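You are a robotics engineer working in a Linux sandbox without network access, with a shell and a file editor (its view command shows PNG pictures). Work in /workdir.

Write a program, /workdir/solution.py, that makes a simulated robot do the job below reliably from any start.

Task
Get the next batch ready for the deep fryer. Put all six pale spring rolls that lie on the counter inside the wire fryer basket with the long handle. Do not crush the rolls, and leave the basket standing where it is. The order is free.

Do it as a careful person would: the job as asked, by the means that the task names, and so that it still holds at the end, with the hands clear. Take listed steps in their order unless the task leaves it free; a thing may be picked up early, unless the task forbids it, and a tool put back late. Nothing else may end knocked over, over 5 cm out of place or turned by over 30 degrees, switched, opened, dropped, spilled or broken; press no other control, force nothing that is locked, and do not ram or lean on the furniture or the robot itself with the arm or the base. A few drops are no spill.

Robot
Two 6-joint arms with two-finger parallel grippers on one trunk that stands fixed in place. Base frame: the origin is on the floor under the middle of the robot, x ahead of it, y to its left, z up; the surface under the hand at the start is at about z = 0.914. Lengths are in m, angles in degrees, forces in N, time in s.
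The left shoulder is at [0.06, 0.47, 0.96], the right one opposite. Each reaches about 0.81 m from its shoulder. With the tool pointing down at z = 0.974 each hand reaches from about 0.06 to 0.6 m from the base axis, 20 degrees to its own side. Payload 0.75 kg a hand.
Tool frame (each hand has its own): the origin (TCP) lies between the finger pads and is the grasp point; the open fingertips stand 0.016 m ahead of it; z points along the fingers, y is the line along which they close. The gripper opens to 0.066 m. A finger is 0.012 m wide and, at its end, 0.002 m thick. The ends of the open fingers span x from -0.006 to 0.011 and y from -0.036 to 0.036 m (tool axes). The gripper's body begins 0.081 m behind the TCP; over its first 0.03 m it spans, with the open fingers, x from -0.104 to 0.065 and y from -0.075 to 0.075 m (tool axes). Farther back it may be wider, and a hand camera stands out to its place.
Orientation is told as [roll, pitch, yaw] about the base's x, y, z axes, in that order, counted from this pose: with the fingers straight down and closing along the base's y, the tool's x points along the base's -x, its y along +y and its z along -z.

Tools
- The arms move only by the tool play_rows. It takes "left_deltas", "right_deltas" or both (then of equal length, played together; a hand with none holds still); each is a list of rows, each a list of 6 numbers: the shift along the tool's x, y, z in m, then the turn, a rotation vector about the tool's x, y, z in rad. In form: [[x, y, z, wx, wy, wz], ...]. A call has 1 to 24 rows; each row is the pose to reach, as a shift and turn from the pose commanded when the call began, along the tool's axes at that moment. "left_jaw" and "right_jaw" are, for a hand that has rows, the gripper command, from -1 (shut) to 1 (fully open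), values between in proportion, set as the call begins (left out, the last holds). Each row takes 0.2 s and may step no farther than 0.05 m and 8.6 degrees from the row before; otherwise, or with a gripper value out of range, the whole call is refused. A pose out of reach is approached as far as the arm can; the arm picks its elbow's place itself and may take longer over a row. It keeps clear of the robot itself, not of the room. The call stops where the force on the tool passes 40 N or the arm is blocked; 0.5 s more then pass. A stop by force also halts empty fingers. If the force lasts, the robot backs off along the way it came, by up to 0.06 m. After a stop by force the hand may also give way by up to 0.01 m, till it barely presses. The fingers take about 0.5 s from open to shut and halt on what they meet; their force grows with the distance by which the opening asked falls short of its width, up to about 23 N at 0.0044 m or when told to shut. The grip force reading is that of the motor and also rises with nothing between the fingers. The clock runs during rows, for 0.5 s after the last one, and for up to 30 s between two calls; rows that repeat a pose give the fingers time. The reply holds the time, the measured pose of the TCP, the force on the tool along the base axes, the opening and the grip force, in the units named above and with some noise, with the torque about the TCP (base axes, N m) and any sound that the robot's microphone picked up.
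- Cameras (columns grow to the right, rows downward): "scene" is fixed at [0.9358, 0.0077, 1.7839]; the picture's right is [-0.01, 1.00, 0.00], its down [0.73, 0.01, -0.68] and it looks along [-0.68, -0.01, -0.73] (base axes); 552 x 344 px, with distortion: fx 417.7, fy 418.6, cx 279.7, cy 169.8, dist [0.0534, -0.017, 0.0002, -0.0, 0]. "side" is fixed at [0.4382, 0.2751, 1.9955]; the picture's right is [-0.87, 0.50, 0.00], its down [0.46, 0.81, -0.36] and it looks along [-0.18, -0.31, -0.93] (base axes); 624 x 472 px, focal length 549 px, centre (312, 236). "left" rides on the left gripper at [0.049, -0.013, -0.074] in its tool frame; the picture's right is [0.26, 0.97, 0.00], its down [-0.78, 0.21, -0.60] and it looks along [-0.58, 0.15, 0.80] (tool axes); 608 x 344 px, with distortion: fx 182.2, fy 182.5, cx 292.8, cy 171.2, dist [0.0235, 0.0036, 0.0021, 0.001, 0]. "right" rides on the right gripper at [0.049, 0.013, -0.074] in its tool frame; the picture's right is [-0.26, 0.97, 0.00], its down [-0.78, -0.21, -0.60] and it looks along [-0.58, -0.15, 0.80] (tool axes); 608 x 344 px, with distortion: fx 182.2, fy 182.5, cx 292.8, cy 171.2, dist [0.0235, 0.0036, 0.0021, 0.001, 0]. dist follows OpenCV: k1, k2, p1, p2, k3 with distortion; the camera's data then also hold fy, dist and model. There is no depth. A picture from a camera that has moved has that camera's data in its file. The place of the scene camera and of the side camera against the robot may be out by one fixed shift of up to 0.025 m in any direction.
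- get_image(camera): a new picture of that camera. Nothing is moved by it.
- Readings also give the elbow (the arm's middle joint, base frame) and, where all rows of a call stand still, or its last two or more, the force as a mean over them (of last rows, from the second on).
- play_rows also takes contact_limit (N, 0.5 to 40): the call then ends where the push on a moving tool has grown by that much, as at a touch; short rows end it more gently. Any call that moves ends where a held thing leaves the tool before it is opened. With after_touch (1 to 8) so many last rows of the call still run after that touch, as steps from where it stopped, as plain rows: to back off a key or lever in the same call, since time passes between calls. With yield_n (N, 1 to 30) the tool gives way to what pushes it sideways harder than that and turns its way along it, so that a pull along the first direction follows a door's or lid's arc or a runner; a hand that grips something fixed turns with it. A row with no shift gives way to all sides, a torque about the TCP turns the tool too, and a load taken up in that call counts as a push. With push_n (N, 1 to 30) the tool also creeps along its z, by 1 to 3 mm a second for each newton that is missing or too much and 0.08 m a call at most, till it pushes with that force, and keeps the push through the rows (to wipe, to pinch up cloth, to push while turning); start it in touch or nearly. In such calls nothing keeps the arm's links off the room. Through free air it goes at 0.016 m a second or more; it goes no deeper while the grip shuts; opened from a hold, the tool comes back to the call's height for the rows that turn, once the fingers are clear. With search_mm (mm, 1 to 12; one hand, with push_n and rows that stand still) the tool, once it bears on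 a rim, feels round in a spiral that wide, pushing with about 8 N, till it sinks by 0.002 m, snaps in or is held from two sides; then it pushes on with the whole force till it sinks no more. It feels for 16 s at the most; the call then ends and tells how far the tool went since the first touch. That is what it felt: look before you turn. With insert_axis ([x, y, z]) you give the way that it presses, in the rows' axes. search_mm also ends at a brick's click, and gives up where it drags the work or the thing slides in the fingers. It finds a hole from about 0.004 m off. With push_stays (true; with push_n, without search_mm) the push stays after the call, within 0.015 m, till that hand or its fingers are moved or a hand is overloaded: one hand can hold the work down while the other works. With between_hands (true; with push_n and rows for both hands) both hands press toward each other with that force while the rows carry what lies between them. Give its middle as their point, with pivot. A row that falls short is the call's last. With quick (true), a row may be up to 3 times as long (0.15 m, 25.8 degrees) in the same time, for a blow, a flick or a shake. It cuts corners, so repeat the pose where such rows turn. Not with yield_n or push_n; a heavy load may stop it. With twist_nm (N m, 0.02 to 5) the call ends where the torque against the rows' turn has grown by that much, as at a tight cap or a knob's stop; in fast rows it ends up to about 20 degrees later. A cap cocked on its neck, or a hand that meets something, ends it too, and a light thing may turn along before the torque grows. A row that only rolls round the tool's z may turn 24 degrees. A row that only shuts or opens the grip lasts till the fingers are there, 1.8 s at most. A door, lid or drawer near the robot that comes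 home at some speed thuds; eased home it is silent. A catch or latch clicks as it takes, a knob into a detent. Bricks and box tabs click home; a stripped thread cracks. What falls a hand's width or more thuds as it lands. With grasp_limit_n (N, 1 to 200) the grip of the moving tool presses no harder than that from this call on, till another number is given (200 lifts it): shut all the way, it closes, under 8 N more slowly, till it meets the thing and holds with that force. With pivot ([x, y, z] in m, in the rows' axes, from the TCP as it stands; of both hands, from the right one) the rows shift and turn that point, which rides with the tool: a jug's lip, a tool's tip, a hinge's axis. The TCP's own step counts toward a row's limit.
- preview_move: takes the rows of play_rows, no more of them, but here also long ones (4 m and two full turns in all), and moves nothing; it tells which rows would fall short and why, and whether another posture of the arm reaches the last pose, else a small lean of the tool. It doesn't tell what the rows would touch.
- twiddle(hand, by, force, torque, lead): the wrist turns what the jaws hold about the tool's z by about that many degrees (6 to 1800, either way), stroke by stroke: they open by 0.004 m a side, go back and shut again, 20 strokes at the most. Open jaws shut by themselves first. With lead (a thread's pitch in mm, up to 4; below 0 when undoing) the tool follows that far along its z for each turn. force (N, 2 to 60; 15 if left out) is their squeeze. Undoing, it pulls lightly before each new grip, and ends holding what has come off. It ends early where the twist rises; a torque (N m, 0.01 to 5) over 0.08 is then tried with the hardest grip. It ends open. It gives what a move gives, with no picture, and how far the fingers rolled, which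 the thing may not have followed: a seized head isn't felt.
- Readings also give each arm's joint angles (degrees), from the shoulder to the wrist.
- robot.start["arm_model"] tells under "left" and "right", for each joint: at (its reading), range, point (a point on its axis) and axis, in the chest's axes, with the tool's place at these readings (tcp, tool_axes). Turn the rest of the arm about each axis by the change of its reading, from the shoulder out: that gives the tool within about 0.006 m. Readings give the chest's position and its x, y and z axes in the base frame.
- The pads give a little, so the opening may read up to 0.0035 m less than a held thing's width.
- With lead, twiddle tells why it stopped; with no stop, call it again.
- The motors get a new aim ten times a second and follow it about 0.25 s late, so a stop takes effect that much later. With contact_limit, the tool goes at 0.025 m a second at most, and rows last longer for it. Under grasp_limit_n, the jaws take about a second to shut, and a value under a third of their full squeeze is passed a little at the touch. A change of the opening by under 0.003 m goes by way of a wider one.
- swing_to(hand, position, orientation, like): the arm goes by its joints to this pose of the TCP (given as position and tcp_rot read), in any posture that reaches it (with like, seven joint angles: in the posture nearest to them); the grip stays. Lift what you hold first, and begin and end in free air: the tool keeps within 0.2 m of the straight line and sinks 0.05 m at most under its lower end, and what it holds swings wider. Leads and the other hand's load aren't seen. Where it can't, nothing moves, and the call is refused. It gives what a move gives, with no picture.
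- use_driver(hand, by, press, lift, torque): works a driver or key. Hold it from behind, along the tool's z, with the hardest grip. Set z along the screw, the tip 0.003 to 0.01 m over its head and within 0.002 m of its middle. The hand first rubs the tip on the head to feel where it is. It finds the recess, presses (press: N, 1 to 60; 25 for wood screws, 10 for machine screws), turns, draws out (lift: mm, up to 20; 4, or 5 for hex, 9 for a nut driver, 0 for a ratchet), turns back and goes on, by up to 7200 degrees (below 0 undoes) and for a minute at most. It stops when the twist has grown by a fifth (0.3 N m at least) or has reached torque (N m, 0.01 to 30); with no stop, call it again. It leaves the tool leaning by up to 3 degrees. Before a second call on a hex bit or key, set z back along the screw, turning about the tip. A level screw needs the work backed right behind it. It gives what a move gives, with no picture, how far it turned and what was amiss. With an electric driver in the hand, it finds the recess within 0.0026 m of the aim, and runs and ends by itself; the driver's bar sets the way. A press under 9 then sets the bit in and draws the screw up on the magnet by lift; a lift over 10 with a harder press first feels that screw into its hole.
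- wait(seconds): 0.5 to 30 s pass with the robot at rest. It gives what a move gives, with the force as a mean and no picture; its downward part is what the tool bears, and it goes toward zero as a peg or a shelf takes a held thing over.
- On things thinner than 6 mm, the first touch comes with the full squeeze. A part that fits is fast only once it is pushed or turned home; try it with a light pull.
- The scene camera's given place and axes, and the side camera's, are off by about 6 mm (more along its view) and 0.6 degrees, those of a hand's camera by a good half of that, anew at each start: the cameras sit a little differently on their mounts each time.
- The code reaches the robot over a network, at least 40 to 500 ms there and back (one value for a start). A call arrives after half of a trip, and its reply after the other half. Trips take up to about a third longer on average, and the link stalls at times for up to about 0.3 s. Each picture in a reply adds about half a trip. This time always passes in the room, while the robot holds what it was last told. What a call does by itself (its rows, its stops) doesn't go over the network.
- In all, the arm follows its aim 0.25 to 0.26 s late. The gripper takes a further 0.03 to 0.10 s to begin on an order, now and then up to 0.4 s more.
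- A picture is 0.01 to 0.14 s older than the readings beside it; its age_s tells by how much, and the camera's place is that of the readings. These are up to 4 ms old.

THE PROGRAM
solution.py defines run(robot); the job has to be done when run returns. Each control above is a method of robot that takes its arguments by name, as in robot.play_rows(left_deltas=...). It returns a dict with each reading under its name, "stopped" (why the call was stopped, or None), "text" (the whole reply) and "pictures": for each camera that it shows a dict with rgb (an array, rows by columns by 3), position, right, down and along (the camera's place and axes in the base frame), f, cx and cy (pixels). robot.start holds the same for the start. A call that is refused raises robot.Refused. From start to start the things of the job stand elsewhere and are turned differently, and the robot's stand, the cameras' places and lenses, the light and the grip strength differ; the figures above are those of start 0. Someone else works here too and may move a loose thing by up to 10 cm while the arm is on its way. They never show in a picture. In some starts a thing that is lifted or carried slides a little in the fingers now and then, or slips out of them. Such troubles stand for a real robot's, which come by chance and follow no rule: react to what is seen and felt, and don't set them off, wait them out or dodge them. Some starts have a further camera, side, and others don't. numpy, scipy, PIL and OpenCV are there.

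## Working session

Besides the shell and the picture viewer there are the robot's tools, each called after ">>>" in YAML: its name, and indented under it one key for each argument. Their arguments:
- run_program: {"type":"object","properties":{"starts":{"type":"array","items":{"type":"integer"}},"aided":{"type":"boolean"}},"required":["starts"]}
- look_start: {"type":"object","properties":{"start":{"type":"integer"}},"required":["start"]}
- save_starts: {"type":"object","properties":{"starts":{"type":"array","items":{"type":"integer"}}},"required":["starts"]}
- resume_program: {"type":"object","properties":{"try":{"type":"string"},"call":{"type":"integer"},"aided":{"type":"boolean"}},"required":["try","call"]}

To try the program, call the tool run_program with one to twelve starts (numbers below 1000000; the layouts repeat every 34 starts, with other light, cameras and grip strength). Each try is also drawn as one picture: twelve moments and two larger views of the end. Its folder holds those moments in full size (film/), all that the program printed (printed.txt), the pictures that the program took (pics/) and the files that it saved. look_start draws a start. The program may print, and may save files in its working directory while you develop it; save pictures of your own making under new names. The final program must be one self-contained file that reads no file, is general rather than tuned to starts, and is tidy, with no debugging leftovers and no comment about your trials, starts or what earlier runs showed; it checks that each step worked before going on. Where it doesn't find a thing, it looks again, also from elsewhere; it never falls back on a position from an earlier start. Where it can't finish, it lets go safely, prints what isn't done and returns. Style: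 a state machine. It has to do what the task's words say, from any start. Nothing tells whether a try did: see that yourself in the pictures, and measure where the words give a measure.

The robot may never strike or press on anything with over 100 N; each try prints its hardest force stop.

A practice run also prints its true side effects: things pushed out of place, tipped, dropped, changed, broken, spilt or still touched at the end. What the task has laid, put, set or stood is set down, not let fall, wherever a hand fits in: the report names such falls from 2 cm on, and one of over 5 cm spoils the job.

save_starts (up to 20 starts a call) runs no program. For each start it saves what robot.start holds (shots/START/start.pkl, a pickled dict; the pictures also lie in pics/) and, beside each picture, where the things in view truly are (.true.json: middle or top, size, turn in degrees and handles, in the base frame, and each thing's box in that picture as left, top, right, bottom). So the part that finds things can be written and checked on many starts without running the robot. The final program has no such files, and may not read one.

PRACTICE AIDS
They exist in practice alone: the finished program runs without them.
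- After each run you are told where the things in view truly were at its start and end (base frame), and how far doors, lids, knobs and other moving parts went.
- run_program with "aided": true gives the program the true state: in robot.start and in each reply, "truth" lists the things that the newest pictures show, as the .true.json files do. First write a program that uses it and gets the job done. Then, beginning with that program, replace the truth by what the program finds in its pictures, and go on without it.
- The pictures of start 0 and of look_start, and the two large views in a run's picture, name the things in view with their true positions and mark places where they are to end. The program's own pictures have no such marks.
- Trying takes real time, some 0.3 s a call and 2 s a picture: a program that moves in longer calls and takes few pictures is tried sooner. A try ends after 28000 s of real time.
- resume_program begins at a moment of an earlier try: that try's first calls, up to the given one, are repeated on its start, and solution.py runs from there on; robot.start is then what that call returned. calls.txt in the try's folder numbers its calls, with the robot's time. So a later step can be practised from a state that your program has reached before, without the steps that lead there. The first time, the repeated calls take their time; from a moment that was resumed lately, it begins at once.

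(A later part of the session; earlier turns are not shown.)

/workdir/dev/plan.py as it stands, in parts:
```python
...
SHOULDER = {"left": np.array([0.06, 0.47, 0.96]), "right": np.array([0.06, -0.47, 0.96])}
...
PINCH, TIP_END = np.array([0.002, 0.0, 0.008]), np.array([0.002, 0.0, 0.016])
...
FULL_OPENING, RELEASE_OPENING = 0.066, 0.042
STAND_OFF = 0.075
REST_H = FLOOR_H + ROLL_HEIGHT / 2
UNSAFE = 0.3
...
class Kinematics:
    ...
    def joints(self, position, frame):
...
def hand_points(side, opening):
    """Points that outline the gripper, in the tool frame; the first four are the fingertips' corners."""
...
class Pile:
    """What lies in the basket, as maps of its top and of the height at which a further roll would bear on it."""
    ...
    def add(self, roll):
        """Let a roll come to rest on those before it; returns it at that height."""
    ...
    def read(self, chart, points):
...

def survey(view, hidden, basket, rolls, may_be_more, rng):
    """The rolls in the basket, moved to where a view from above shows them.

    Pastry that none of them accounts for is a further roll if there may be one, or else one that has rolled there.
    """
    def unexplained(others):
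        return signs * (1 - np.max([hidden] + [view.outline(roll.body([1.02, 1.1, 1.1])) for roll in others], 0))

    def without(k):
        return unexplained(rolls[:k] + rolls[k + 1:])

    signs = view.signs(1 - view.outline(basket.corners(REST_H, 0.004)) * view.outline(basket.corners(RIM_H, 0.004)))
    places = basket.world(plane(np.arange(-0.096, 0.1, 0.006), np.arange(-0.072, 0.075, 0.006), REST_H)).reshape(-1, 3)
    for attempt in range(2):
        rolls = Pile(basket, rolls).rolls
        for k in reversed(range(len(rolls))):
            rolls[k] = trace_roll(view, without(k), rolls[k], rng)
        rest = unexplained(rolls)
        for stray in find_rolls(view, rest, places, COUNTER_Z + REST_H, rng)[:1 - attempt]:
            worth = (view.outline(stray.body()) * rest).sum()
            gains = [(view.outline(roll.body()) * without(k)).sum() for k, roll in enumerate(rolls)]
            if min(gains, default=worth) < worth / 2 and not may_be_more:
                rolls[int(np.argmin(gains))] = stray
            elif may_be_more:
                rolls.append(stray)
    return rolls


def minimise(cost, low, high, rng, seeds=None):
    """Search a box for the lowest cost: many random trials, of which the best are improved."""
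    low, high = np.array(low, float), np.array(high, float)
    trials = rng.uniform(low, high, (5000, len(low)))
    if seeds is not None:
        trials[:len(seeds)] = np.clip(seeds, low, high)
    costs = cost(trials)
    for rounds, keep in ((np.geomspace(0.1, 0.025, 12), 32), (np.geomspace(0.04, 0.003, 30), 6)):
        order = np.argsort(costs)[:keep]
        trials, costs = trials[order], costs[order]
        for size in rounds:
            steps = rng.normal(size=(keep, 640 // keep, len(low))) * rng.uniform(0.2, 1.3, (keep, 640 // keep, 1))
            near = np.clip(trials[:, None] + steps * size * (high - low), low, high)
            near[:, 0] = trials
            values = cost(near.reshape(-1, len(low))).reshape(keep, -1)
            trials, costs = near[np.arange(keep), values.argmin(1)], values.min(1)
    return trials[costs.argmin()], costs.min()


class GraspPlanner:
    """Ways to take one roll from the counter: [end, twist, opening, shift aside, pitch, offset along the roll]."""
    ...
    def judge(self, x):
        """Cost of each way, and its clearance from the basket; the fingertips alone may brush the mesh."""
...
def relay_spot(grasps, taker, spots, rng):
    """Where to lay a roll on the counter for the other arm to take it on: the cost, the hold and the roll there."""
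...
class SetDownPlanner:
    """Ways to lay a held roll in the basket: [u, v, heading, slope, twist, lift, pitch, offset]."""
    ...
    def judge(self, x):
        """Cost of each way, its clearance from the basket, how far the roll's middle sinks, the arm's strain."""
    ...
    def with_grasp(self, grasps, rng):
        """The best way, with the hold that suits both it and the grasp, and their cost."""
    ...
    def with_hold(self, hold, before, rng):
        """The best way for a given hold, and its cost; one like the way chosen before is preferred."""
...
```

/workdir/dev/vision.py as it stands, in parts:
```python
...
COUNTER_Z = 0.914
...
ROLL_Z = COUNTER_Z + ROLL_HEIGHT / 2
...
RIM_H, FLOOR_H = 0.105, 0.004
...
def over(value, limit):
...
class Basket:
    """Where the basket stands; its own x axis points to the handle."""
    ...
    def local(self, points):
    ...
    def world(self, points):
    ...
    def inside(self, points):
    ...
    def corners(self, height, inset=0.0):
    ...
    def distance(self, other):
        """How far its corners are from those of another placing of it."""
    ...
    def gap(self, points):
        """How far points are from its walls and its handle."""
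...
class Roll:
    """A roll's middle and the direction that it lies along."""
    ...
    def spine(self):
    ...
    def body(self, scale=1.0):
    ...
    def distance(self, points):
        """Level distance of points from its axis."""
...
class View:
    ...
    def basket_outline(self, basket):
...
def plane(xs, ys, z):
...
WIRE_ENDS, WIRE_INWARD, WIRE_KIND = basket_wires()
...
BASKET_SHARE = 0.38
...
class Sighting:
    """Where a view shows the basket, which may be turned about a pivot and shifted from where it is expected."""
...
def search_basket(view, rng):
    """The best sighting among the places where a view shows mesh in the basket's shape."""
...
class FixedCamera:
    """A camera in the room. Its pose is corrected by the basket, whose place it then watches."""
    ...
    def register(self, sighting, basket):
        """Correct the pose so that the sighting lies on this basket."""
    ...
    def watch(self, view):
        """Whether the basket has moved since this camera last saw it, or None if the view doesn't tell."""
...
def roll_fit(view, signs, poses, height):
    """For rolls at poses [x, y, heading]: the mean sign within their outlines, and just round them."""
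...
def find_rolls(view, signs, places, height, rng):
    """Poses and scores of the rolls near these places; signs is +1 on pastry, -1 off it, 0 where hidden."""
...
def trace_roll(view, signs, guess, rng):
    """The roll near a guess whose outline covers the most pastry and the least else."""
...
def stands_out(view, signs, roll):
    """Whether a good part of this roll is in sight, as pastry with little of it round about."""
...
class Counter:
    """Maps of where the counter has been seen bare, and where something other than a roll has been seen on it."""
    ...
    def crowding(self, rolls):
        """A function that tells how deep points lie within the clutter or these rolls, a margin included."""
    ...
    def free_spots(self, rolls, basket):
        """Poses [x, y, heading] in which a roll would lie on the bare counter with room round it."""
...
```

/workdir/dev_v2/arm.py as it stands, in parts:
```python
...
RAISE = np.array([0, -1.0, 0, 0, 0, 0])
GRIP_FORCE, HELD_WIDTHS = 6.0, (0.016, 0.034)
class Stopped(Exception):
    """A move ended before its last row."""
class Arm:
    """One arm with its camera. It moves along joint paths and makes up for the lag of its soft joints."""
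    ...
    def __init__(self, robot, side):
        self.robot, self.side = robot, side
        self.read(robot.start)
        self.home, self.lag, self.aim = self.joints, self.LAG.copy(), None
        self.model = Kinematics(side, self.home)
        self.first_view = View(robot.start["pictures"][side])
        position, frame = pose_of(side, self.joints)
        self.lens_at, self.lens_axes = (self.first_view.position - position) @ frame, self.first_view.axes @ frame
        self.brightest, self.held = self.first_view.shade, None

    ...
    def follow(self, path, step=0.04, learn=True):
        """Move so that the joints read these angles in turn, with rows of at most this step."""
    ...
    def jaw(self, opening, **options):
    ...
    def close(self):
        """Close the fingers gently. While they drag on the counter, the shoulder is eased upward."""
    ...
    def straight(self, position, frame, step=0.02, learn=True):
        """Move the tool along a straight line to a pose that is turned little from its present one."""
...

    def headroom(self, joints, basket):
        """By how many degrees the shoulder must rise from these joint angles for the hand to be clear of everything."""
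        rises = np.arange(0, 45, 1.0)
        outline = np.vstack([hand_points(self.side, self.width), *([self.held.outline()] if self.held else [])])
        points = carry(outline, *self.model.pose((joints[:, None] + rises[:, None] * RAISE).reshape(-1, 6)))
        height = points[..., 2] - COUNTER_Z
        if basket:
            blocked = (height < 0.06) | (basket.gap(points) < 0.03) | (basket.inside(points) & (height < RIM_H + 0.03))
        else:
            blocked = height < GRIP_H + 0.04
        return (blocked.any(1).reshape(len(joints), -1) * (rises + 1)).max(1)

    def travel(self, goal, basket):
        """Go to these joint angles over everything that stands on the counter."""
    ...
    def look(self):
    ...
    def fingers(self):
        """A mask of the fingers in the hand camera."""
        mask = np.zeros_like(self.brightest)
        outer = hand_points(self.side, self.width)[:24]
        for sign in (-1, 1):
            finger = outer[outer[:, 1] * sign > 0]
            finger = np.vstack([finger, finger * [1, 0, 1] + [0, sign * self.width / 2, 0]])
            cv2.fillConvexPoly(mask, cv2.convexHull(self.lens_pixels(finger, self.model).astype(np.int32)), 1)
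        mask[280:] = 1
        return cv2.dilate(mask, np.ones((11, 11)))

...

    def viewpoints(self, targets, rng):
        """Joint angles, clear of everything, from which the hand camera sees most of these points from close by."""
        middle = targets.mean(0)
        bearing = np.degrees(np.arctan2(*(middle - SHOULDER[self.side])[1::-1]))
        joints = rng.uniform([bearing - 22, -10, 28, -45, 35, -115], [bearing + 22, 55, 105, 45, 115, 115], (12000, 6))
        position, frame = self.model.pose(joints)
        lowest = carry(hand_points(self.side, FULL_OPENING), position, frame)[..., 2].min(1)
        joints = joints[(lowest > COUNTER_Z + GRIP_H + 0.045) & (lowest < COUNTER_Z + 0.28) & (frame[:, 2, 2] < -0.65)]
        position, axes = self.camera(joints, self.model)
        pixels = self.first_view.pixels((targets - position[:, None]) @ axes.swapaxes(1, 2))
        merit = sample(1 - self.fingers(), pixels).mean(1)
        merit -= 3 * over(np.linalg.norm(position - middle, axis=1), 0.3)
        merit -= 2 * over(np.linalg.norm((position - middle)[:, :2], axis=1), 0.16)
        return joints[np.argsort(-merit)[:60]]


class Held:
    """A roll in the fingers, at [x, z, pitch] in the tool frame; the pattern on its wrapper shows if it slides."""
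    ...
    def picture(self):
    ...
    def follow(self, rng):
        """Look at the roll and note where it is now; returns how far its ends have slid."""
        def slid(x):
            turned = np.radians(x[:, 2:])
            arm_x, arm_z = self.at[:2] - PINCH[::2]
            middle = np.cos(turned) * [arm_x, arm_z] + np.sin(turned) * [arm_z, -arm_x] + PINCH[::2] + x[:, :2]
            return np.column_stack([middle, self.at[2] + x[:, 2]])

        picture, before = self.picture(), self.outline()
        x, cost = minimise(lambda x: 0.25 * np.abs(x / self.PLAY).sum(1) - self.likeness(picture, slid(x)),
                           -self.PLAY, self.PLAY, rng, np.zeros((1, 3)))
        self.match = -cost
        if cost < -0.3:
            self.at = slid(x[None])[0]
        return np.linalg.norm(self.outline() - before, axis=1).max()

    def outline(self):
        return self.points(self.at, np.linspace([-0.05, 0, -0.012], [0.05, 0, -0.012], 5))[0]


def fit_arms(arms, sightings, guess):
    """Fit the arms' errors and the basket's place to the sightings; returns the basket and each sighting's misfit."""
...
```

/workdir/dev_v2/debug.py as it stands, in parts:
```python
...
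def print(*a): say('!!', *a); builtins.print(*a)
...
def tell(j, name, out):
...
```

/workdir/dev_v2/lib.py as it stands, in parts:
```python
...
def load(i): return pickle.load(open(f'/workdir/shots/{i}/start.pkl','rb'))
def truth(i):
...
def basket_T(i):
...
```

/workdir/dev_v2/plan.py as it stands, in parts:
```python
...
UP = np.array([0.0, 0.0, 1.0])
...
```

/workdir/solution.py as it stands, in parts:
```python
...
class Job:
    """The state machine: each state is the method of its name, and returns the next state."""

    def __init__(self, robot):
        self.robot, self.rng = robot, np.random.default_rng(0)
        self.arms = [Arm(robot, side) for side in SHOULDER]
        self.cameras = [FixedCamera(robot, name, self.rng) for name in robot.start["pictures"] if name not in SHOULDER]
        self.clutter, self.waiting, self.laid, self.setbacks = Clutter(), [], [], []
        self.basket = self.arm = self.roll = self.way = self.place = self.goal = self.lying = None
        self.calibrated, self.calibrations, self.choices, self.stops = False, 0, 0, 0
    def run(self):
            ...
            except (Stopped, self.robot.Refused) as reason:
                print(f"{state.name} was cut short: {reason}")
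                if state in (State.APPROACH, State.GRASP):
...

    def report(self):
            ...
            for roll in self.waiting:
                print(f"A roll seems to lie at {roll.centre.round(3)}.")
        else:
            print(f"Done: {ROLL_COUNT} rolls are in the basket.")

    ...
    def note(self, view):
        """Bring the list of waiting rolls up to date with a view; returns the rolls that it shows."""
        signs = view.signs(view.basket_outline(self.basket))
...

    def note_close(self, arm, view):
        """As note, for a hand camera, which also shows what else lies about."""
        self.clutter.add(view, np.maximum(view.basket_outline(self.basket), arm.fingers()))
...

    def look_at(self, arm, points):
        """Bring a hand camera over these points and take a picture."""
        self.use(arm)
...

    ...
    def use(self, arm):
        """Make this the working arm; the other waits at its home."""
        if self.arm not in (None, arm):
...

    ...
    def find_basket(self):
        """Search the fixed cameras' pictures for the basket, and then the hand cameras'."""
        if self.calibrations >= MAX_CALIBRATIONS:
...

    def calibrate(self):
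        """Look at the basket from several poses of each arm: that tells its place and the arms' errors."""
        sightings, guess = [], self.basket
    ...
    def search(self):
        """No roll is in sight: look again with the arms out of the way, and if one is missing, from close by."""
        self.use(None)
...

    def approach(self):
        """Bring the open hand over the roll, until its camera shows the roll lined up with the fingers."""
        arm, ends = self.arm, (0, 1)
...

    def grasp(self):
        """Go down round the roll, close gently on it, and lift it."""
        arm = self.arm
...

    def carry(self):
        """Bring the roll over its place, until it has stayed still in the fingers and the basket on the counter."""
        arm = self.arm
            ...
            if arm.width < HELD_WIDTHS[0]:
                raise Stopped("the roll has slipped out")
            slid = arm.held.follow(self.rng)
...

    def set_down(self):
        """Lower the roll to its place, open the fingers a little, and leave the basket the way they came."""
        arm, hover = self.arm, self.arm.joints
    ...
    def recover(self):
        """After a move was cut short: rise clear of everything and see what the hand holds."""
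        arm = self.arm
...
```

View /workdir/dev/c.png

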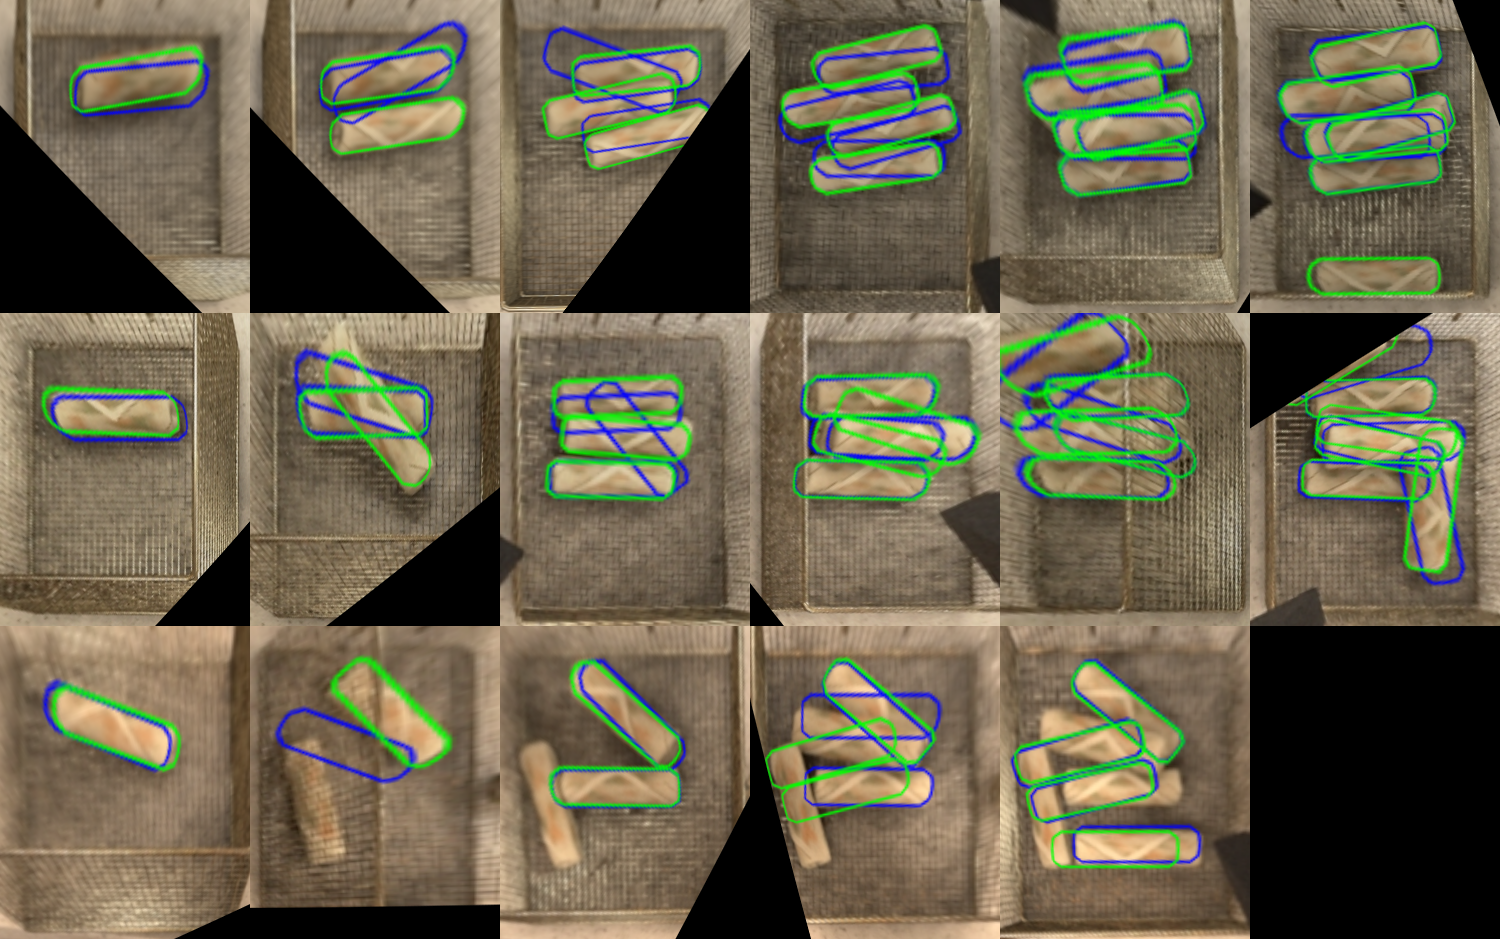

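```bash
cd /workdir; python3 - <<'E'
p='/workdir/dev/plan.py'; s=open(p).read()
def rep(a,b):
    global s
    assert s.count(a)==1,(s.count(a),a); s=s.replace(a,b)
i=s.index("    for attempt in range(2):\n        rolls = Pile"); j=s.index("def minimise(cost")
s=s[:i]+'''    for _ in range(2):
        rolls = Pile(basket, rolls).rolls
        rest = unexplained(rolls)
        for stray in find_rolls(view, rest, places, COUNTER_Z + REST_H, rng)[:1]:
            worth = (view.outline(stray.body()) * rest).sum()
            gains = [(view.outline(roll.body()) * without(k)).sum() for k, roll in enumerate(rolls)]
            if len(rolls) < most and min(gains, default=0) >= 0:
                rolls.append(stray)
            elif min(gains, default=worth) < worth / 2:
                rolls[int(np.argmin(gains))] = stray
        for k in reversed(range(len(rolls))):
            rolls[k] = trace_roll(view, without(k), rolls[k], rng)
    return rolls


'''+s[j:]
rep("rolls, may_be_more, rng)","rolls, most, rng)")
rep("Pastry that none of them accounts for is a further roll if there may be one, or else one that has rolled there.","Pastry that none of them accounts for is a further roll, up to the most there can be, or else one that has rolled there.")
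open(p,'w').write(s)

p='/workdir/dev/arm.py'; s=open(p).read()
rep("self.brightest, self.held = self.first_view.shade, None","self.brightest, self.held, self.margin = self.first_view.shade, None, 0.0")
rep('''            blocked = (height < 0.06) | (basket.gap(points) < 0.03) | (basket.inside(points) & (height < RIM_H + 0.03))
''','''            gap = basket.gap(points)
            blocked = (height < np.where(gap < 0.11, RIM_H + 0.025, 0.06)) | (gap < 0.03)
''')
rep('''    def viewpoints(self, targets, rng):
        """Joint angles, clear of everything, from which the hand camera sees most of these points from close by."""''','''    def viewpoints(self, targets, aside, rng):
        """Joint angles, clear of everything, from which the hand camera sees these points from at most so far aside."""''')
rep('''        lowest = carry(hand_points(self.side, FULL_OPENING), position, frame)[..., 2].min(1)
''','''        lowest = carry(self.outline(), position, frame)[..., 2].min(1)
''')
rep('''        outline = np.vstack([hand_points(self.side, self.width), *([self.held.outline()] if self.held else [])])
        points = carry(outline, *''','''        points = carry(self.outline(), *''')
rep('''    def headroom(self''','''    def outline(self):
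        """Points on the hand and on what it holds, in the tool frame."""
        return np.vstack([hand_points(self.side, self.width), *([self.held.outline()] if self.held else [])])

    def headroom(self''')
rep("axis=1), 0.16)\n","axis=1), aside)\n")
rep('''        """A mask of the fingers in the hand camera."""''','''        """A mask of the fingers, and of what they hold, in the hand camera."""''')
open(p,'w').write(s)
s=s.replace('''        """A mask of the fingers, and of what they hold, in the hand camera."""''','''        """A mask of the fingers in the hand camera."""''')
rep('''        self.match = -cost
''','''        self.match = -cost
''')
rep('''    def outline(self):
        return self.points(self.at''','''    def hold(self):
        """The tool's pitch against the roll, and how far along the roll its middle is from the pinch."""
        pitch = np.radians(self.at[2])
        return self.at[2], (self.at[:2] - PINCH[::2]) @ [-np.cos(pitch), np.sin(pitch)]

    def middle(self):
        return np.array([self.at[0], 0, self.at[1]])

    def outline(self):
        return self.points(self.at''')
open(p,'w').write(s)
E
cat > dev/main.py <<'E'
from arm import *
from enum import Enum, auto

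ROLL_COUNT = 6
MAX_STEPS, MAX_SETBACKS, MAX_CALIBRATIONS, MAX_DETOURS = 160, 5, 5, 2
CLEAR_SCORE, FAINT_SCORE = 0.66, 0.5
EASY_COST, FAIR_COST, RELAY_COST = 0.05, 0.1, 0.05
COUNTER_PLACES = plane(np.arange(0.15, 0.85, 0.006), np.arange(-0.65, 0.65, 0.006), ROLL_Z).reshape(-1, 3)
PATCH = plane([-0.08, 0, 0.08], [-0.07, 0, 0.07], 0.0).reshape(-1, 3)


class State(Enum):
    FIND_BASKET = auto()
    CALIBRATE = auto()
    CHOOSE = auto()
    SEARCH = auto()
    APPROACH = auto()
    GRASP = auto()
    CARRY = auto()
    SET_DOWN = auto()
    LAY_ASIDE = auto()
    INSPECT = auto()
    RECOVER = auto()
    FINISH = auto()
    DONE = auto()


class Plan:
    """Which arm takes a roll with which hold, and its place in the basket or else its spot on the counter."""

    def __init__(self, cost, arm, roll, hold, place=None, spot=None):
        self.cost, self.arm, self.roll, self.hold, self.place, self.spot = cost, arm, roll, hold, place, spot
        self.way = self.goal = self.lying = None
        self.detours = 0


class Job:
    """The state machine: each state is the method of its name, and returns the next state."""

    def __init__(self, robot):
        self.robot, self.rng = robot, np.random.default_rng(0)
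        self.arms = [Arm(robot, side) for side in SHOULDER]
        self.cameras = [FixedCamera(robot, name, self.rng) for name in robot.start["pictures"] if name not in SHOULDER]
        self.counter, self.waiting, self.laid, self.setbacks = Counter(), [], [], []
        self.basket = self.guess = self.arm = self.plan = None
        self.calibrated, self.calibrations, self.set_downs, self.slips = False, 0, 0, 0

    def run(self):
        state = State.FIND_BASKET
        for step in range(MAX_STEPS + 5):
            try:
                state = getattr(self, state.name.lower())()
            except (Stopped, self.robot.Refused, ValueError) as reason:
                print(f"{state.name} was cut short: {reason}")
                if state in (State.APPROACH, State.GRASP):
                    self.setbacks.append(self.plan.roll)
                if state is State.SET_DOWN and self.arm.width > HELD_WIDTHS[0]:
                    self.arm.margin += 0.003
                state = State.RECOVER
            if state is State.DONE:
                break
            if step >= MAX_STEPS and state is not State.RECOVER:
                state = State.FINISH
        self.report()

    def report(self):
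        if len(self.laid) >= ROLL_COUNT and not self.clear_rolls():
            print(f"Done: {ROLL_COUNT} rolls are in the basket.")
            return
        print(f"Not done: {len(self.laid)} of {ROLL_COUNT} rolls are known to be in the basket.")
        if not self.calibrated:
            print("The basket could not be located.")
        for roll in self.clear_rolls():
            print(f"A roll seems to lie at {roll.centre.round(3)}.")

    # Seeing

    def note(self, view):
        """Bring the list of waiting rolls up to date with a view; returns the rolls that it shows."""
        signs = view.signs(view.basket_outline(self.basket))
        ray = view.position - COUNTER_PLACES
        places = COUNTER_PLACES[(np.linalg.norm(ray[:, :2], axis=1) < 1.8 * ray[:, 2]) & (ray @ view.axes[2] < 0)]
        found = [roll for roll in find_rolls(view, signs, places, ROLL_Z, self.rng) if roll.score > FAINT_SCORE]
        self.waiting = [old for old in self.waiting
                        if roll_fit(view, signs, np.array([[*old.centre[:2], old.heading]]), ROLL_Z)[0][0] > -0.6]
        for roll in found:
            self.remember(roll)
        return found

    def remember(self, roll):
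        """Put a roll on the waiting list, in place of earlier sightings of it."""
        same = [old for old in self.waiting if old.distance(roll.centre) < 0.022]
        roll.score = max(other.score for other in same + [roll])
        self.waiting = [old for old in self.waiting if old not in same] + [roll]

    def note_close(self, arm, view):
        """As note, for a hand camera, which also shows what else lies about."""
        self.counter.add(view, np.maximum(view.basket_outline(self.basket), arm.fingers()))
        return self.note(view)

    def look_at(self, arm, points, aside=0.1):
        """Bring a hand camera over these points and take a picture."""
        self.use(arm)
        choices = arm.viewpoints(points, aside, self.rng)[:15]
        arm.travel(choices[np.abs(choices - arm.joints).max(1).argmin()], self.basket)
        return arm.look()

    def basket_moved(self, views=None):
        """What the fixed cameras tell of the basket: True if it has moved, False if not, None if they can't tell."""
        for camera in sorted(self.cameras, key=lambda camera: -camera.share):
            moved = camera.watch(views[camera] if views else camera.look())
            if moved:
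                self.guess = camera.basket
            if moved is not None:
                return moved
        return None

    def move_basket(self, new):
        """Note a new place of the basket, with the rolls in it."""
        old, self.basket, self.guess = self.basket, new, new
        self.laid = [Roll(new.world(old.local(roll.centre)), roll.heading + new.heading - old.heading) for roll in self.laid]

    def sight_roll(self, within):
        """Look for the chosen roll with the hand camera, at most so far from where it was; None if it is not there."""
        view, old = self.arm.look(), self.plan.roll
        near = [roll for roll in self.note_close(self.arm, view) if old.distance(roll.centre) < within]
        signs = view.signs(np.maximum(view.basket_outline(self.basket), self.arm.fingers()))
        for guess in sorted(near, key=lambda roll: old.distance(roll.centre)) + [old]:
            roll = trace_roll(view, signs, guess, self.rng)
            if stands_out(view, signs, roll):
                self.plan.roll = Roll(roll.centre, old.heading + (roll.heading - old.heading + 90) % 180 - 90)
                self.remember(self.plan.roll)
                return self.plan.roll
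        return None

    # Deciding

    def use(self, arm):
        """Make this the working arm; the other waits at its home."""
        if self.arm not in (None, arm):
            self.arm.travel(self.arm.home, self.basket)
        self.arm = arm

    def arms_by_distance(self, point):
        return sorted(self.arms, key=lambda arm: np.linalg.norm(point - SHOULDER[arm.side]))

    def failures(self, roll):
        return sum(other.distance(roll.centre) < 0.015 for other in self.setbacks)

    def clear_rolls(self):
        return [roll for roll in self.waiting if roll.score > CLEAR_SCORE]

    def candidates(self):
        """The rolls that are worth a try; first those of the arm that has the farther way into the basket."""
        def urgency(roll):
            reach = np.linalg.norm(self.basket.origin - SHOULDER[self.arms_by_distance(roll.centre)[0].side])
            return self.failures(roll), -reach, -self.basket.gap(roll.spine()).min()

        rolls = [roll for roll in self.clear_rolls() if self.failures(roll) < MAX_SETBACKS]
        return sorted(rolls, key=urgency) if self.set_downs < ROLL_COUNT else []

    def grasp_planner(self, arm, roll):
        others = [other for other in self.waiting if other.distance(roll.centre) > 0.015]
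        return GraspPlanner(arm.model, roll, self.basket, self.counter.crowding(others))

    def plan_for(self, roll):
        """The best plan for a roll: straight into the basket, or by way of the counter and the arm that is nearer to it."""
        plans = []
        for arm in self.arms_by_distance(roll.centre):
            planner = SetDownPlanner(arm.model, arm.margin, self.basket, self.laid)
            place, cost = planner.with_grasp(self.grasp_planner(arm, roll), self.rng)
            plans.append(Plan(cost, arm, roll, place[6:], place=place))
            if cost < EASY_COST:
                return plans[-1]
        taker, giver = self.arms_by_distance(self.basket.origin)
        if giver is plans[0].arm and all(other.distance(roll.centre) > 0.03 for other in self.relayed):
            spots = self.counter.free_spots(self.waiting, self.basket)
            cost, hold, spot = relay_spot(self.grasp_planner(giver, roll), taker.model, spots, self.rng)
            plans.append(Plan(cost + RELAY_COST, giver, roll, hold, spot=spot))
        return min(plans, key=lambda plan: plan.cost)

    # States

    def find_basket(self):
        """Search the fixed cameras' pictures for the basket, and then the hand cameras'."""
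        self.calibrated, self.calibrations = False, self.calibrations + 1
        if self.calibrations > MAX_CALIBRATIONS:
            return State.FINISH
        self.use(None)
        sightings = [search_basket(camera.look(), self.rng) for camera in self.cameras]
        good = [sighting for sighting in sightings if sighting.share > BASKET_SHARE]
        for arm, share in [(arm, share) for arm in self.arms for share in (0.0, 0.5)]:
            if not good:
                view = self.look_at(arm, 1.5 * PATCH + [0.45, share * SHOULDER[arm.side][1], COUNTER_Z])
                good = [sighting for sighting in [search_basket(view, self.rng)] if sighting.share > BASKET_SHARE]
        if not good:
            return State.FIND_BASKET
        best = max(good, key=lambda sighting: sighting.found).basket
        good = [sighting for sighting in good if np.linalg.norm(sighting.origin - best.origin) < 0.08]
        self.move_basket(Basket(*np.mean([sighting.origin[:2] for sighting in good], 0), best.heading))
        for camera, sighting in zip(self.cameras, sightings):
            if sighting in good:
                camera.register(sighting, self.basket)
        return State.CALIBRATE

    def calibrate(self):
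        """Look at the basket from several poses of each arm: that tells its place and the arms' errors."""
        sightings, basket = [], self.basket
        for arm in self.arms_by_distance(basket.origin):
            self.use(arm)
            choices = arm.viewpoints(basket.world(WIRE_ENDS[WIRE_KIND < 3].mean(1)), 0.16, self.rng)
            visited, taken = [arm.home], 0
            while taken < 5 and len(visited) < 10:
                novelty = np.linalg.norm((choices[:, None] - visited) / [12, 20, 30, 35, 30, 90], axis=2).min(1)
                visited.append(choices[novelty.argmax()])
                arm.travel(visited[-1], basket)
                view = arm.look()
                arm.brightest = np.maximum(arm.brightest, view.shade)
                doubt = (3, 0.02, self.rng, 12) if taken < 2 else (1.5, 0.008, self.rng, 5)
                sighting = Sighting(view, basket, arm.pose()[0], *doubt)
                if sighting.share > 0.48:
                    sightings.append((arm, sighting))
                    basket, misfits = fit_arms(self.arms, sightings, self.basket)
                    if max(misfits) > 2.5 and taken >= 2:
                        del sightings[int(np.argmax(misfits))]
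                        basket, misfits = fit_arms(self.arms, sightings, self.basket)
                taken = sum(owner is arm for owner, _ in sightings)
            if taken < 4:
                return State.FIND_BASKET
        self.use(None)
        views = {camera: camera.look() for camera in self.cameras}
        if self.basket_moved(views):
            return State.FIND_BASKET
        self.move_basket(basket)
        self.calibrated = True
        for camera, view in views.items():
            camera.register(Sighting(view, basket, basket.origin, 0.6, 0.015, self.rng, 5), basket)
        for arm, sighting in sightings:
            sighting.view.position, sighting.view.axes = arm.camera(sighting.view.joints, arm.model)
            self.note_close(arm, sighting.view)
        return State.CHOOSE

    def choose(self):
        """Pick the next roll and plan its way."""
        views = {camera: camera.look() for camera in self.cameras}
        if self.basket_moved(views):
            return State.INSPECT
        for view in views.values():
            self.note(view)
        plans = []
        for roll in self.candidates():
            if all(plan.cost > FAIR_COST for plan in plans):
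                plans.append(self.plan_for(roll))
        if not plans:
            return State.SEARCH
        self.plan = min(plans, key=lambda plan: plan.cost)
        if self.plan.cost > UNSAFE:
            self.setbacks += [plan.roll for plan in plans] * 2
            return State.CHOOSE
        self.use(self.plan.arm)
        return State.APPROACH

    def search(self):
        """No roll is in sight: look again with the arms out of the way, and if one is missing, from close by."""
        self.use(None)
        if self.set_downs < ROLL_COUNT:
            for camera in self.cameras:
                self.note(camera.look())
        faint = [roll.centre for roll in sorted(self.waiting, key=lambda roll: -roll.score)[:3]]
        around = [(-0.17, 0), (0, 0.17), (0.2, 0.12), (0, 0.36), (0, -0.17), (0.2, -0.12), (0, -0.36)]
        for middle in faint + [self.basket.world(np.array([u, v, 0])) for u, v in around]:
            if not self.candidates() and self.set_downs < ROLL_COUNT:
                arm = self.arms_by_distance(middle)[0]
                self.note_close(arm, self.look_at(arm, middle + PATCH, 0.05))
        return State.CHOOSE if self.candidates() else State.FINISH

    def aim(self, ends):
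        """Choose the way to take the planned roll as it now lies; returns the tool's pose, or None if no way is safe."""
        planner = self.grasp_planner(self.arm, self.plan.roll)
        ways, costs, _ = planner.best([self.plan.hold], ends)
        self.plan.way = ways[0]
        return planner.pose(ways[0]) if costs[0] < UNSAFE else None

    def approach(self):
        """Bring the open hand over the roll, until its camera shows the roll lined up with the fingers."""
        arm, plan = self.arm, self.plan
        for attempt in range(4):
            pose = self.aim([plan.way[0]] if attempt else (0, 1))
            if not pose:
                break
            (position, frame), (here, axes) = pose, arm.pose()
            stand_off = position - STAND_OFF * frame[:, 2]
            if attempt and np.linalg.norm(stand_off - here) < 0.025 and np.trace(axes.T @ frame) > 2.95:
                return State.INSPECT if self.basket_moved() else State.GRASP
            arm.travel(arm.model.joints(stand_off, frame)[0], self.basket)
            if not self.sight_roll(0.045):
                break
        self.setbacks.append(plan.roll)
        return State.CHOOSE

    def grasp(self):
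        """Go down round the roll, close gently on it, and lift it."""
        arm, plan = self.arm, self.plan
        position, frame = self.grasp_planner(arm, plan.roll).pose(plan.way)
        for tolerance in (0.005, 0.006, 0.008):
            if abs(min(arm.width, 0.062) - plan.way[2]) > 0.003:
                arm.jaw(plan.way[2])
            arm.straight(position - 0.055 * frame[:, 2], frame)
            arm.straight(position - 0.03 * frame[:, 2], frame)
            aimed, seen = plan.roll, self.sight_roll(0.025)
            if seen and aimed.distance(seen.spine()[2:-2]).max() < tolerance and abs(
                    (seen.centre - aimed.centre) @ aimed.along) < 0.01:
                self.pinch(position, frame)
                break
            pose = seen and self.aim([plan.way[0]])
            if not pose:
                break
            position, frame = pose
        arm.straight(position - 0.06 * frame[:, 2], frame)
        if arm.held:
            return State.LAY_ASIDE if plan.spot else State.CARRY
        arm.jaw(FULL_OPENING)
        self.setbacks.append(plan.roll)
        return State.CHOOSE

    def pinch(self, position, frame):
        """The last of the way down, and the grip; the fingers open again unless they stop at a roll's width."""
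        arm, roll, way = self.arm, self.plan.roll, self.plan.way
        arm.straight(position - 0.012 * frame[:, 2], frame, 0.012)
        arm.straight(position, frame, 0.008, learn=False)
        arm.close()
        if HELD_WIDTHS[0] < arm.width < HELD_WIDTHS[1]:
            here, axes = arm.pose()
            arm.held = Held(arm, (roll.centre - here) @ axes, (1 - 2 * way[0]) * roll.along @ axes)
            self.waiting = [other for other in self.waiting if other.distance(roll.centre) > 0.015]
        else:
            arm.jaw(way[2])

    def check_hold(self):
        """See that the roll is still in the fingers; returns how far it has slid."""
        if self.arm.width < HELD_WIDTHS[0]:
            raise Stopped("the roll has slipped out")
        return self.arm.held.follow(self.rng)

    def carry(self):
        """Bring the roll over its place, until it has stayed still in the fingers and the basket on the counter."""
        arm, plan = self.arm, self.plan
        for _ in range(4):
            planner = SetDownPlanner(arm.model, arm.margin, self.basket, self.laid, arm.held.middle())
            plan.place, cost = planner.with_hold([arm.held.at[2], 0], plan.place, self.rng)
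            if cost > UNSAFE:
                self.setbacks.append(plan.roll)
                return State.LAY_ASIDE
            position, frame, centre, _ = (values[0] for values in planner.pose(plan.place[None]))
            plan.lying = Roll(centre, plan.place[2] + self.basket.heading)
            plan.goal = arm.model.joints(position, frame)[0]
            arm.travel(plan.goal + arm.headroom(plan.goal[None], self.basket)[0] * RAISE, self.basket)
            if self.check_hold() < 0.006:
                break
        moved = self.basket_moved()
        if plan.detours < (MAX_DETOURS if moved else moved is None):
            plan.detours += 1
            return State.INSPECT
        return State.SET_DOWN

    def set_down(self):
        """Lower the roll to its place, open the fingers a little, and leave the basket the way they came."""
        arm, goal, hover = self.arm, self.plan.goal, self.arm.joints
        for rise in (6.5, 3.8, 1.6):
            arm.follow([goal + min(rise, (goal - hover)[1]) * RAISE], 0.02)
        arm.follow([goal], 0.008, learn=False)
        arm.jaw(RELEASE_OPENING)
        arm.held = None
        self.laid.append(self.plan.lying)
        self.set_downs += 1
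        arm.follow([arm.joints + 3 * RAISE], 0.015, learn=False)
        arm.follow([hover], 0.03)
        arm.jaw(FULL_OPENING)
        return State.INSPECT

    def lay_aside(self):
        """Lay the held roll on the counter: at the spot planned for it, or else where it lay."""
        arm, spot = self.arm, self.plan.spot or self.plan.roll
        planner = self.grasp_planner(arm, spot)
        for _ in range(3):
            way = planner.best([arm.held.hold()])[0][0]
            position, frame = planner.pose(way)
            position = position + UP * (0.002 + over(ROLL_Z - (position + frame @ arm.held.middle())[2], 0))
            arm.travel(arm.model.joints(position - STAND_OFF * frame[:, 2], frame)[0], self.basket)
            if self.check_hold() < 0.006:
                break
        for back in (0.055, 0.03, 0.012):
            arm.straight(position - back * frame[:, 2], frame)
        arm.straight(position, frame, 0.008, learn=False)
        arm.jaw(way[2])
        arm.held = None
        self.remember(spot)
        self.relayed.append(spot)
        arm.straight(position - STAND_OFF * frame[:, 2], frame)
        arm.jaw(FULL_OPENING)
        return State.CHOOSE if self.calibrated else State.FIND_BASKET

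    def inspect(self):
        """Look into the basket from above: measure where it stands and how the rolls lie in it."""
        for attempt in range(3):
            arm = self.arm if self.arm and (self.arm.held or not attempt) else self.arms_by_distance(self.guess.origin)[0]
            view = self.look_at(arm, np.vstack([self.guess.corners(0, 0.01), self.guess.world(PATCH)]), 0.03)
            seen = Sighting(view, self.guess, self.guess.origin, [0.4, 0.4, 2], [0.008, 0.008, 0.002], self.rng)
            if seen.share > 0.55:
                if seen.basket.distance(self.basket) > 0.007:
                    self.move_basket(seen.basket)
                self.guess = self.basket
                if arm.held:
                    return State.CARRY if self.plan.place is not None else State.LAY_ASIDE
                most = min(self.set_downs + self.slips, ROLL_COUNT - len(self.clear_rolls()))
                self.laid = survey(view, arm.fingers(), self.basket, self.laid, most, self.rng)
                self.note_close(arm, view)
                return State.CHOOSE
            other = search_basket(view, self.rng)
            if other.share > BASKET_SHARE and other.found > seen.found:
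                self.guess = other.basket
        self.calibrated = False
        return State.LAY_ASIDE if self.arm.held else State.FIND_BASKET

    def recover(self):
        """After a move was cut short: rise clear of everything and see what the hand holds."""
        arm = self.arm
        if arm:
            arm.follow([arm.joints + (arm.headroom(arm.joints[None], self.basket)[0] + 1) * RAISE], 0.02)
            if arm.held and arm.width > HELD_WIDTHS[0]:
                self.check_hold()
                return State.INSPECT
            self.slips += bool(arm.held)
            arm.held = None
            arm.jaw(FULL_OPENING)
        return State.INSPECT if self.calibrated else State.FIND_BASKET

    def finish(self):
        """Lay down a roll that is still held, and take the arm home."""
        if self.arm and self.arm.held:
            self.lay_aside()
        self.use(None)
        return State.DONE


def run(robot):
    Job(robot).run()
E
python3 - <<'E'
p='/workdir/dev/main.py'; s=open(p).read()
s=s.replace("self.counter, self.waiting, self.laid, self.setbacks = Counter(), [], [], []","self.counter, self.waiting, self.laid, self.setbacks, self.relayed = Counter(), [], [], [], []")
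open(p,'w').write(s)
E
cat > dev/t_sim.py <<'E'
# planning only, with true poses: what would each layout's plans be?
import sys; sys.path.insert(0,'dev')
from lib import *
from main import *
import time
np.set_printoptions(precision=0,suppress=True,linewidth=200)
class R:
    class Refused(Exception): pass
    def __init__(s,i): s.start=load(i)
def sim(i,shift=(0,0)):
    j=Job(R(i)); Rb,t=basket_T(i); j.basket=Basket(t[0]+shift[0],t[1]+shift[1],np.degrees(np.arctan2(Rb[1,0],Rb[0,0])))
    j.waiting=[Roll([*x['centre'][:2],ROLL_Z],x['yaw']) for x in truth(i) if x['name']=='spring roll']
    c=j.counter.cells; j.counter.bare[:]=(c[...,0]>t[0]-.13)&(c[...,0]<.72)&(np.abs(c[...,1]-t[1])<.3)
    out=[]; t0=time.time()
    while j.candidates():
        plans=[]
        for roll in j.candidates():
            if all(p.cost>FAIR_COST for p in plans): plans.append(j.plan_for(roll))
        p=min(plans,key=lambda p:p.cost); j.waiting.remove(p.roll)
        if p.cost>UNSAFE: out.append('UNSAFE'); continue
        if p.spot: j.waiting.append(p.spot); j.relayed.append(p.spot); out.append('%s-relay %.0f %s'%(p.arm.side[0],p.cost*1e3,p.spot.centre[:2]*1e3)); continue
        P=SetDownPlanner(p.arm.model,0,j.basket,j.laid); c,g,f,s=[v[0]*1e3 for v in P.judge(p.place[None])]
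        j.laid.append(Roll(P.pose(p.place[None])[2][0],p.place[2]+j.basket.heading))
        out.append('%s %.0f(%.0f g%.0f f%.0f)'%(p.arm.side[0],p.cost*1e3,c,g,f))
    print(i,' | '.join(out),'%.0fs'%(time.time()-t0),flush=True)
if __name__=='__main__':
    for a in sys.argv[1:]: sim(int(a))
E
export OMP_NUM_THREADS=1 OPENBLAS_NUM_THREADS=1; (python3 dev/t_sim.py 25 19 15 31 2 4 32 13 6 > dev/o1.txt 2>&1 &  python3 dev/t_sim.py 33 16 3 5 18 23 0 22 1 > dev/o2.txt 2>&1; wait); cat dev/o1.txt dev/o2.txt
```

```text
Traceback (most recent call last):
  File "/workdir/dev/t_sim.py", line 27, in <module>
    for a in sys.argv[1:]: sim(int(a))
                           ~~~^^^^^^^^
  File "/workdir/dev/t_sim.py", line 18, in sim
    if all(p.cost>FAIR_COST for p in plans): plans.append(j.plan_for(roll))
                                                          ~~~~~~~~~~^^^^^^
  File "/workdir/dev/main.py", line 178, in plan_for
    cost, hold, spot = relay_spot(self.grasp_planner(giver, roll), taker.model, spots, self.rng)
                       ~~~~~~~~~~^^^^^^^^^^^^^^^^^^^^^^^^^^^^^^^^^^^^^^^^^^^^^^^^^^^^^^^^^^^^^^^
  File "/workdir/dev/plan.py", line 231, in relay_spot
    picks, options = grasps.best(holds)[1], [(np.inf, None, None)]
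                     ~~~~~~~~~~~^^^^^^^
  File "/workdir/dev/plan.py", line 217, in best
    cost, gap = np.hstack([self.judge(part) for part in ways.reshape(4 * len(ends), -1, 6)]).reshape(2, -1, len(holds))
                                                        ~~~~~~~~~~~~^^^^^^^^^^^^^^^^^^^^^^
ValueError: cannot reshape array of size 6120 into shape (8,newaxis,6)
Traceback (most recent call last):
  File "/workdir/dev/t_sim.py", line 27, in <module>
    for a in sys.argv[1:]: sim(int(a))
                           ~~~^^^^^^^^
  File "/workdir/dev/t_sim.py", line 18, in sim
    if all(p.cost>FAIR_COST for p in plans): plans.append(j.plan_for(roll))
                                                          ~~~~~~~~~~^^^^^^
  File "/workdir/dev/main.py", line 178, in plan_for
    cost, hold, spot = relay_spot(self.grasp_planner(giver, roll), taker.model, spots, self.rng)
                       ~~~~~~~~~~^^^^^^^^^^^^^^^^^^^^^^^^^^^^^^^^^^^^^^^^^^^^^^^^^^^^^^^^^^^^^^^
  File "/workdir/dev/plan.py", line 231, in relay_spot
    picks, options = grasps.best(holds)[1], [(np.inf, None, None)]
                     ~~~~~~~~~~~^^^^^^^
  File "/workdir/dev/plan.py", line 217, in best
    cost, gap = np.hstack([self.judge(part) for part in ways.reshape(4 * len(ends), -1, 6)]).reshape(2, -1, len(holds))
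                                                        ~~~~~~~~~~~~^^^^^^^^^^^^^^^^^^^^^^
ValueError: cannot reshape array of size 6120 into shape (8,newaxis,6)
```

```bash
cd /workdir; python3 - <<'E'
p='/workdir/dev/plan.py'; s=open(p).read()
a="""        cost, gap = np.hstack([self.judge(part) for part in ways.reshape(4 * len(ends), -1, 6)]).reshape(2, -1, len(holds))
"""
b="""        parts = np.array_split(ways.reshape(-1, 6), ways.size // 12000 + 1)
        cost, gap = np.hstack([self.judge(part) for part in parts]).reshape(2, -1, len(holds))
"""
assert a in s; open(p,'w').write(s.replace(a,b))
E
export OMP_NUM_THREADS=1 OPENBLAS_NUM_THREADS=1; (python3 dev/t_sim.py 25 19 15 31 2 4 32 13 6 > dev/o1.txt 2>&1 &  python3 dev/t_sim.py 33 16 3 5 18 23 0 22 1 > dev/o2.txt 2>&1; wait); cat dev/o1.txt dev/o2.txt
```

```text
25 l-relay 97 [460.  80.] | r 50(13 g18 f7) | l-relay 69 [400. 110.] | r 33(19 g18 f9) | r 46(19 g18 f9) | r 17(14 g19 f5) | r 18(18 g30 f5) | r 37(35 g18 f15) 25s
19 r 16(12 g18 f10) | l 27(23 g18 f12) | l 44(43 g15 f10) | l 33(32 g15 f12) | r 58(51 g21 f16) | r 68(52 g12 f14) 14s
15 l 20(16 g15 f10) | l 44(41 g12 f13) | l 40(36 g16 f13) | r 40(39 g15 f7) | r 47(46 g18 f14) | r 66(65 g22 f13) 9s
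31 l 16(15 g18 f11) | l 29(27 g17 f9) | l 28(27 g16 f9) | r 47(45 g16 f11) | r 42(39 g18 f13) | r 61(59 g14 f13) 10s
2 l 22(16 g18 f12) | l 27(22 g18 f10) | r 72(37 g19 f15) | r 17(13 g18 f5) | r 23(22 g16 f5) | r 44(43 g20 f13) 13s
4 l 17(15 g18 f10) | l 27(24 g18 f10) | l 41(37 g18 f13) | r 47(45 g18 f8) | r 64(62 g14 f25) | r 71(69 g21 f13) 11s
32 r 21(18 g14 f13) | r 21(14 g18 f6) | r 23(19 g18 f6) | l 33(31 g18 f13) | l 42(39 g18 f5) | l 41(39 g14 f13) 10s
13 r 14(13 g18 f11) | r 19(16 g18 f12) | r 18(12 g18 f5) | l 22(19 g18 f8) | l 41(39 g17 f5) | l 57(37 g18 f14) 11s
6 r 14(12 g18 f11) | r 17(13 g18 f10) | r 20(16 g18 f9) | l 35(32 g19 f12) | l 41(40 g16 f5) | l 32(32 g20 f8) 9s
33 r-relay 73 [ 445. -115.] | l 23(16 g18 f10) | l 43(23 g18 f11) | r-relay 61 [ 430. -130.] | l 35(25 g13 f13) | l 20(19 g19 f5) | l 45(37 g19 f11) | l 33(31 g18 f13) 25s
16 l 22(16 g18 f12) | l 27(25 g17 f11) | l 65(41 g12 f10) | r 37(36 g18 f7) | r 46(43 g18 f9) | r 68(47 g18 f12) 15s
3 r 13(10 g18 f10) | r 18(13 g18 f7) | r 37(18 g20 f10) | l 32(30 g18 f17) | l 42(39 g19 f6) | l 55(39 g18 f16) 10s
5 r 22(19 g17 f13) | r 24(20 g18 f10) | r 32(27 g11 f7) | l 32(30 g18 f13) | l 47(44 g18 f7) | l 37(32 g18 f14) 10s
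18 r 10(8 g18 f9) | r 13(10 g19 f7) | l 17(16 g21 f11) | l 40(30 g18 f16) | r 43(39 g18 f6) | l 41(39 g14 f6) 9s
23 r 12(9 g19 f10) | r 13(11 g18 f7) | r 41(16 g18 f9) | l 30(29 g13 f14) | l 48(47 g18 f13) | l 47(46 g16 f5) 10s
0 l 8(6 g18 f5) | l 11(10 g18 f4) | l 16(14 g20 f5) | r 33(31 g18 f5) | r 22(21 g18 f8) | r 31(29 g18 f12) 10s
22 r 7(7 g18 f5) | r 11(11 g22 f4) | r 16(15 g22 f6) | l 16(15 g18 f5) | l 19(19 g22 f5) | l 35(34 g23 f13) 10s
1 l 22(16 g18 f9) | l 16(15 g13 f5) | l 17(15 g18 f8) | r 17(16 g19 f5) | r 20(19 g23 f5) | r 49(27 g20 f11) 10s
```

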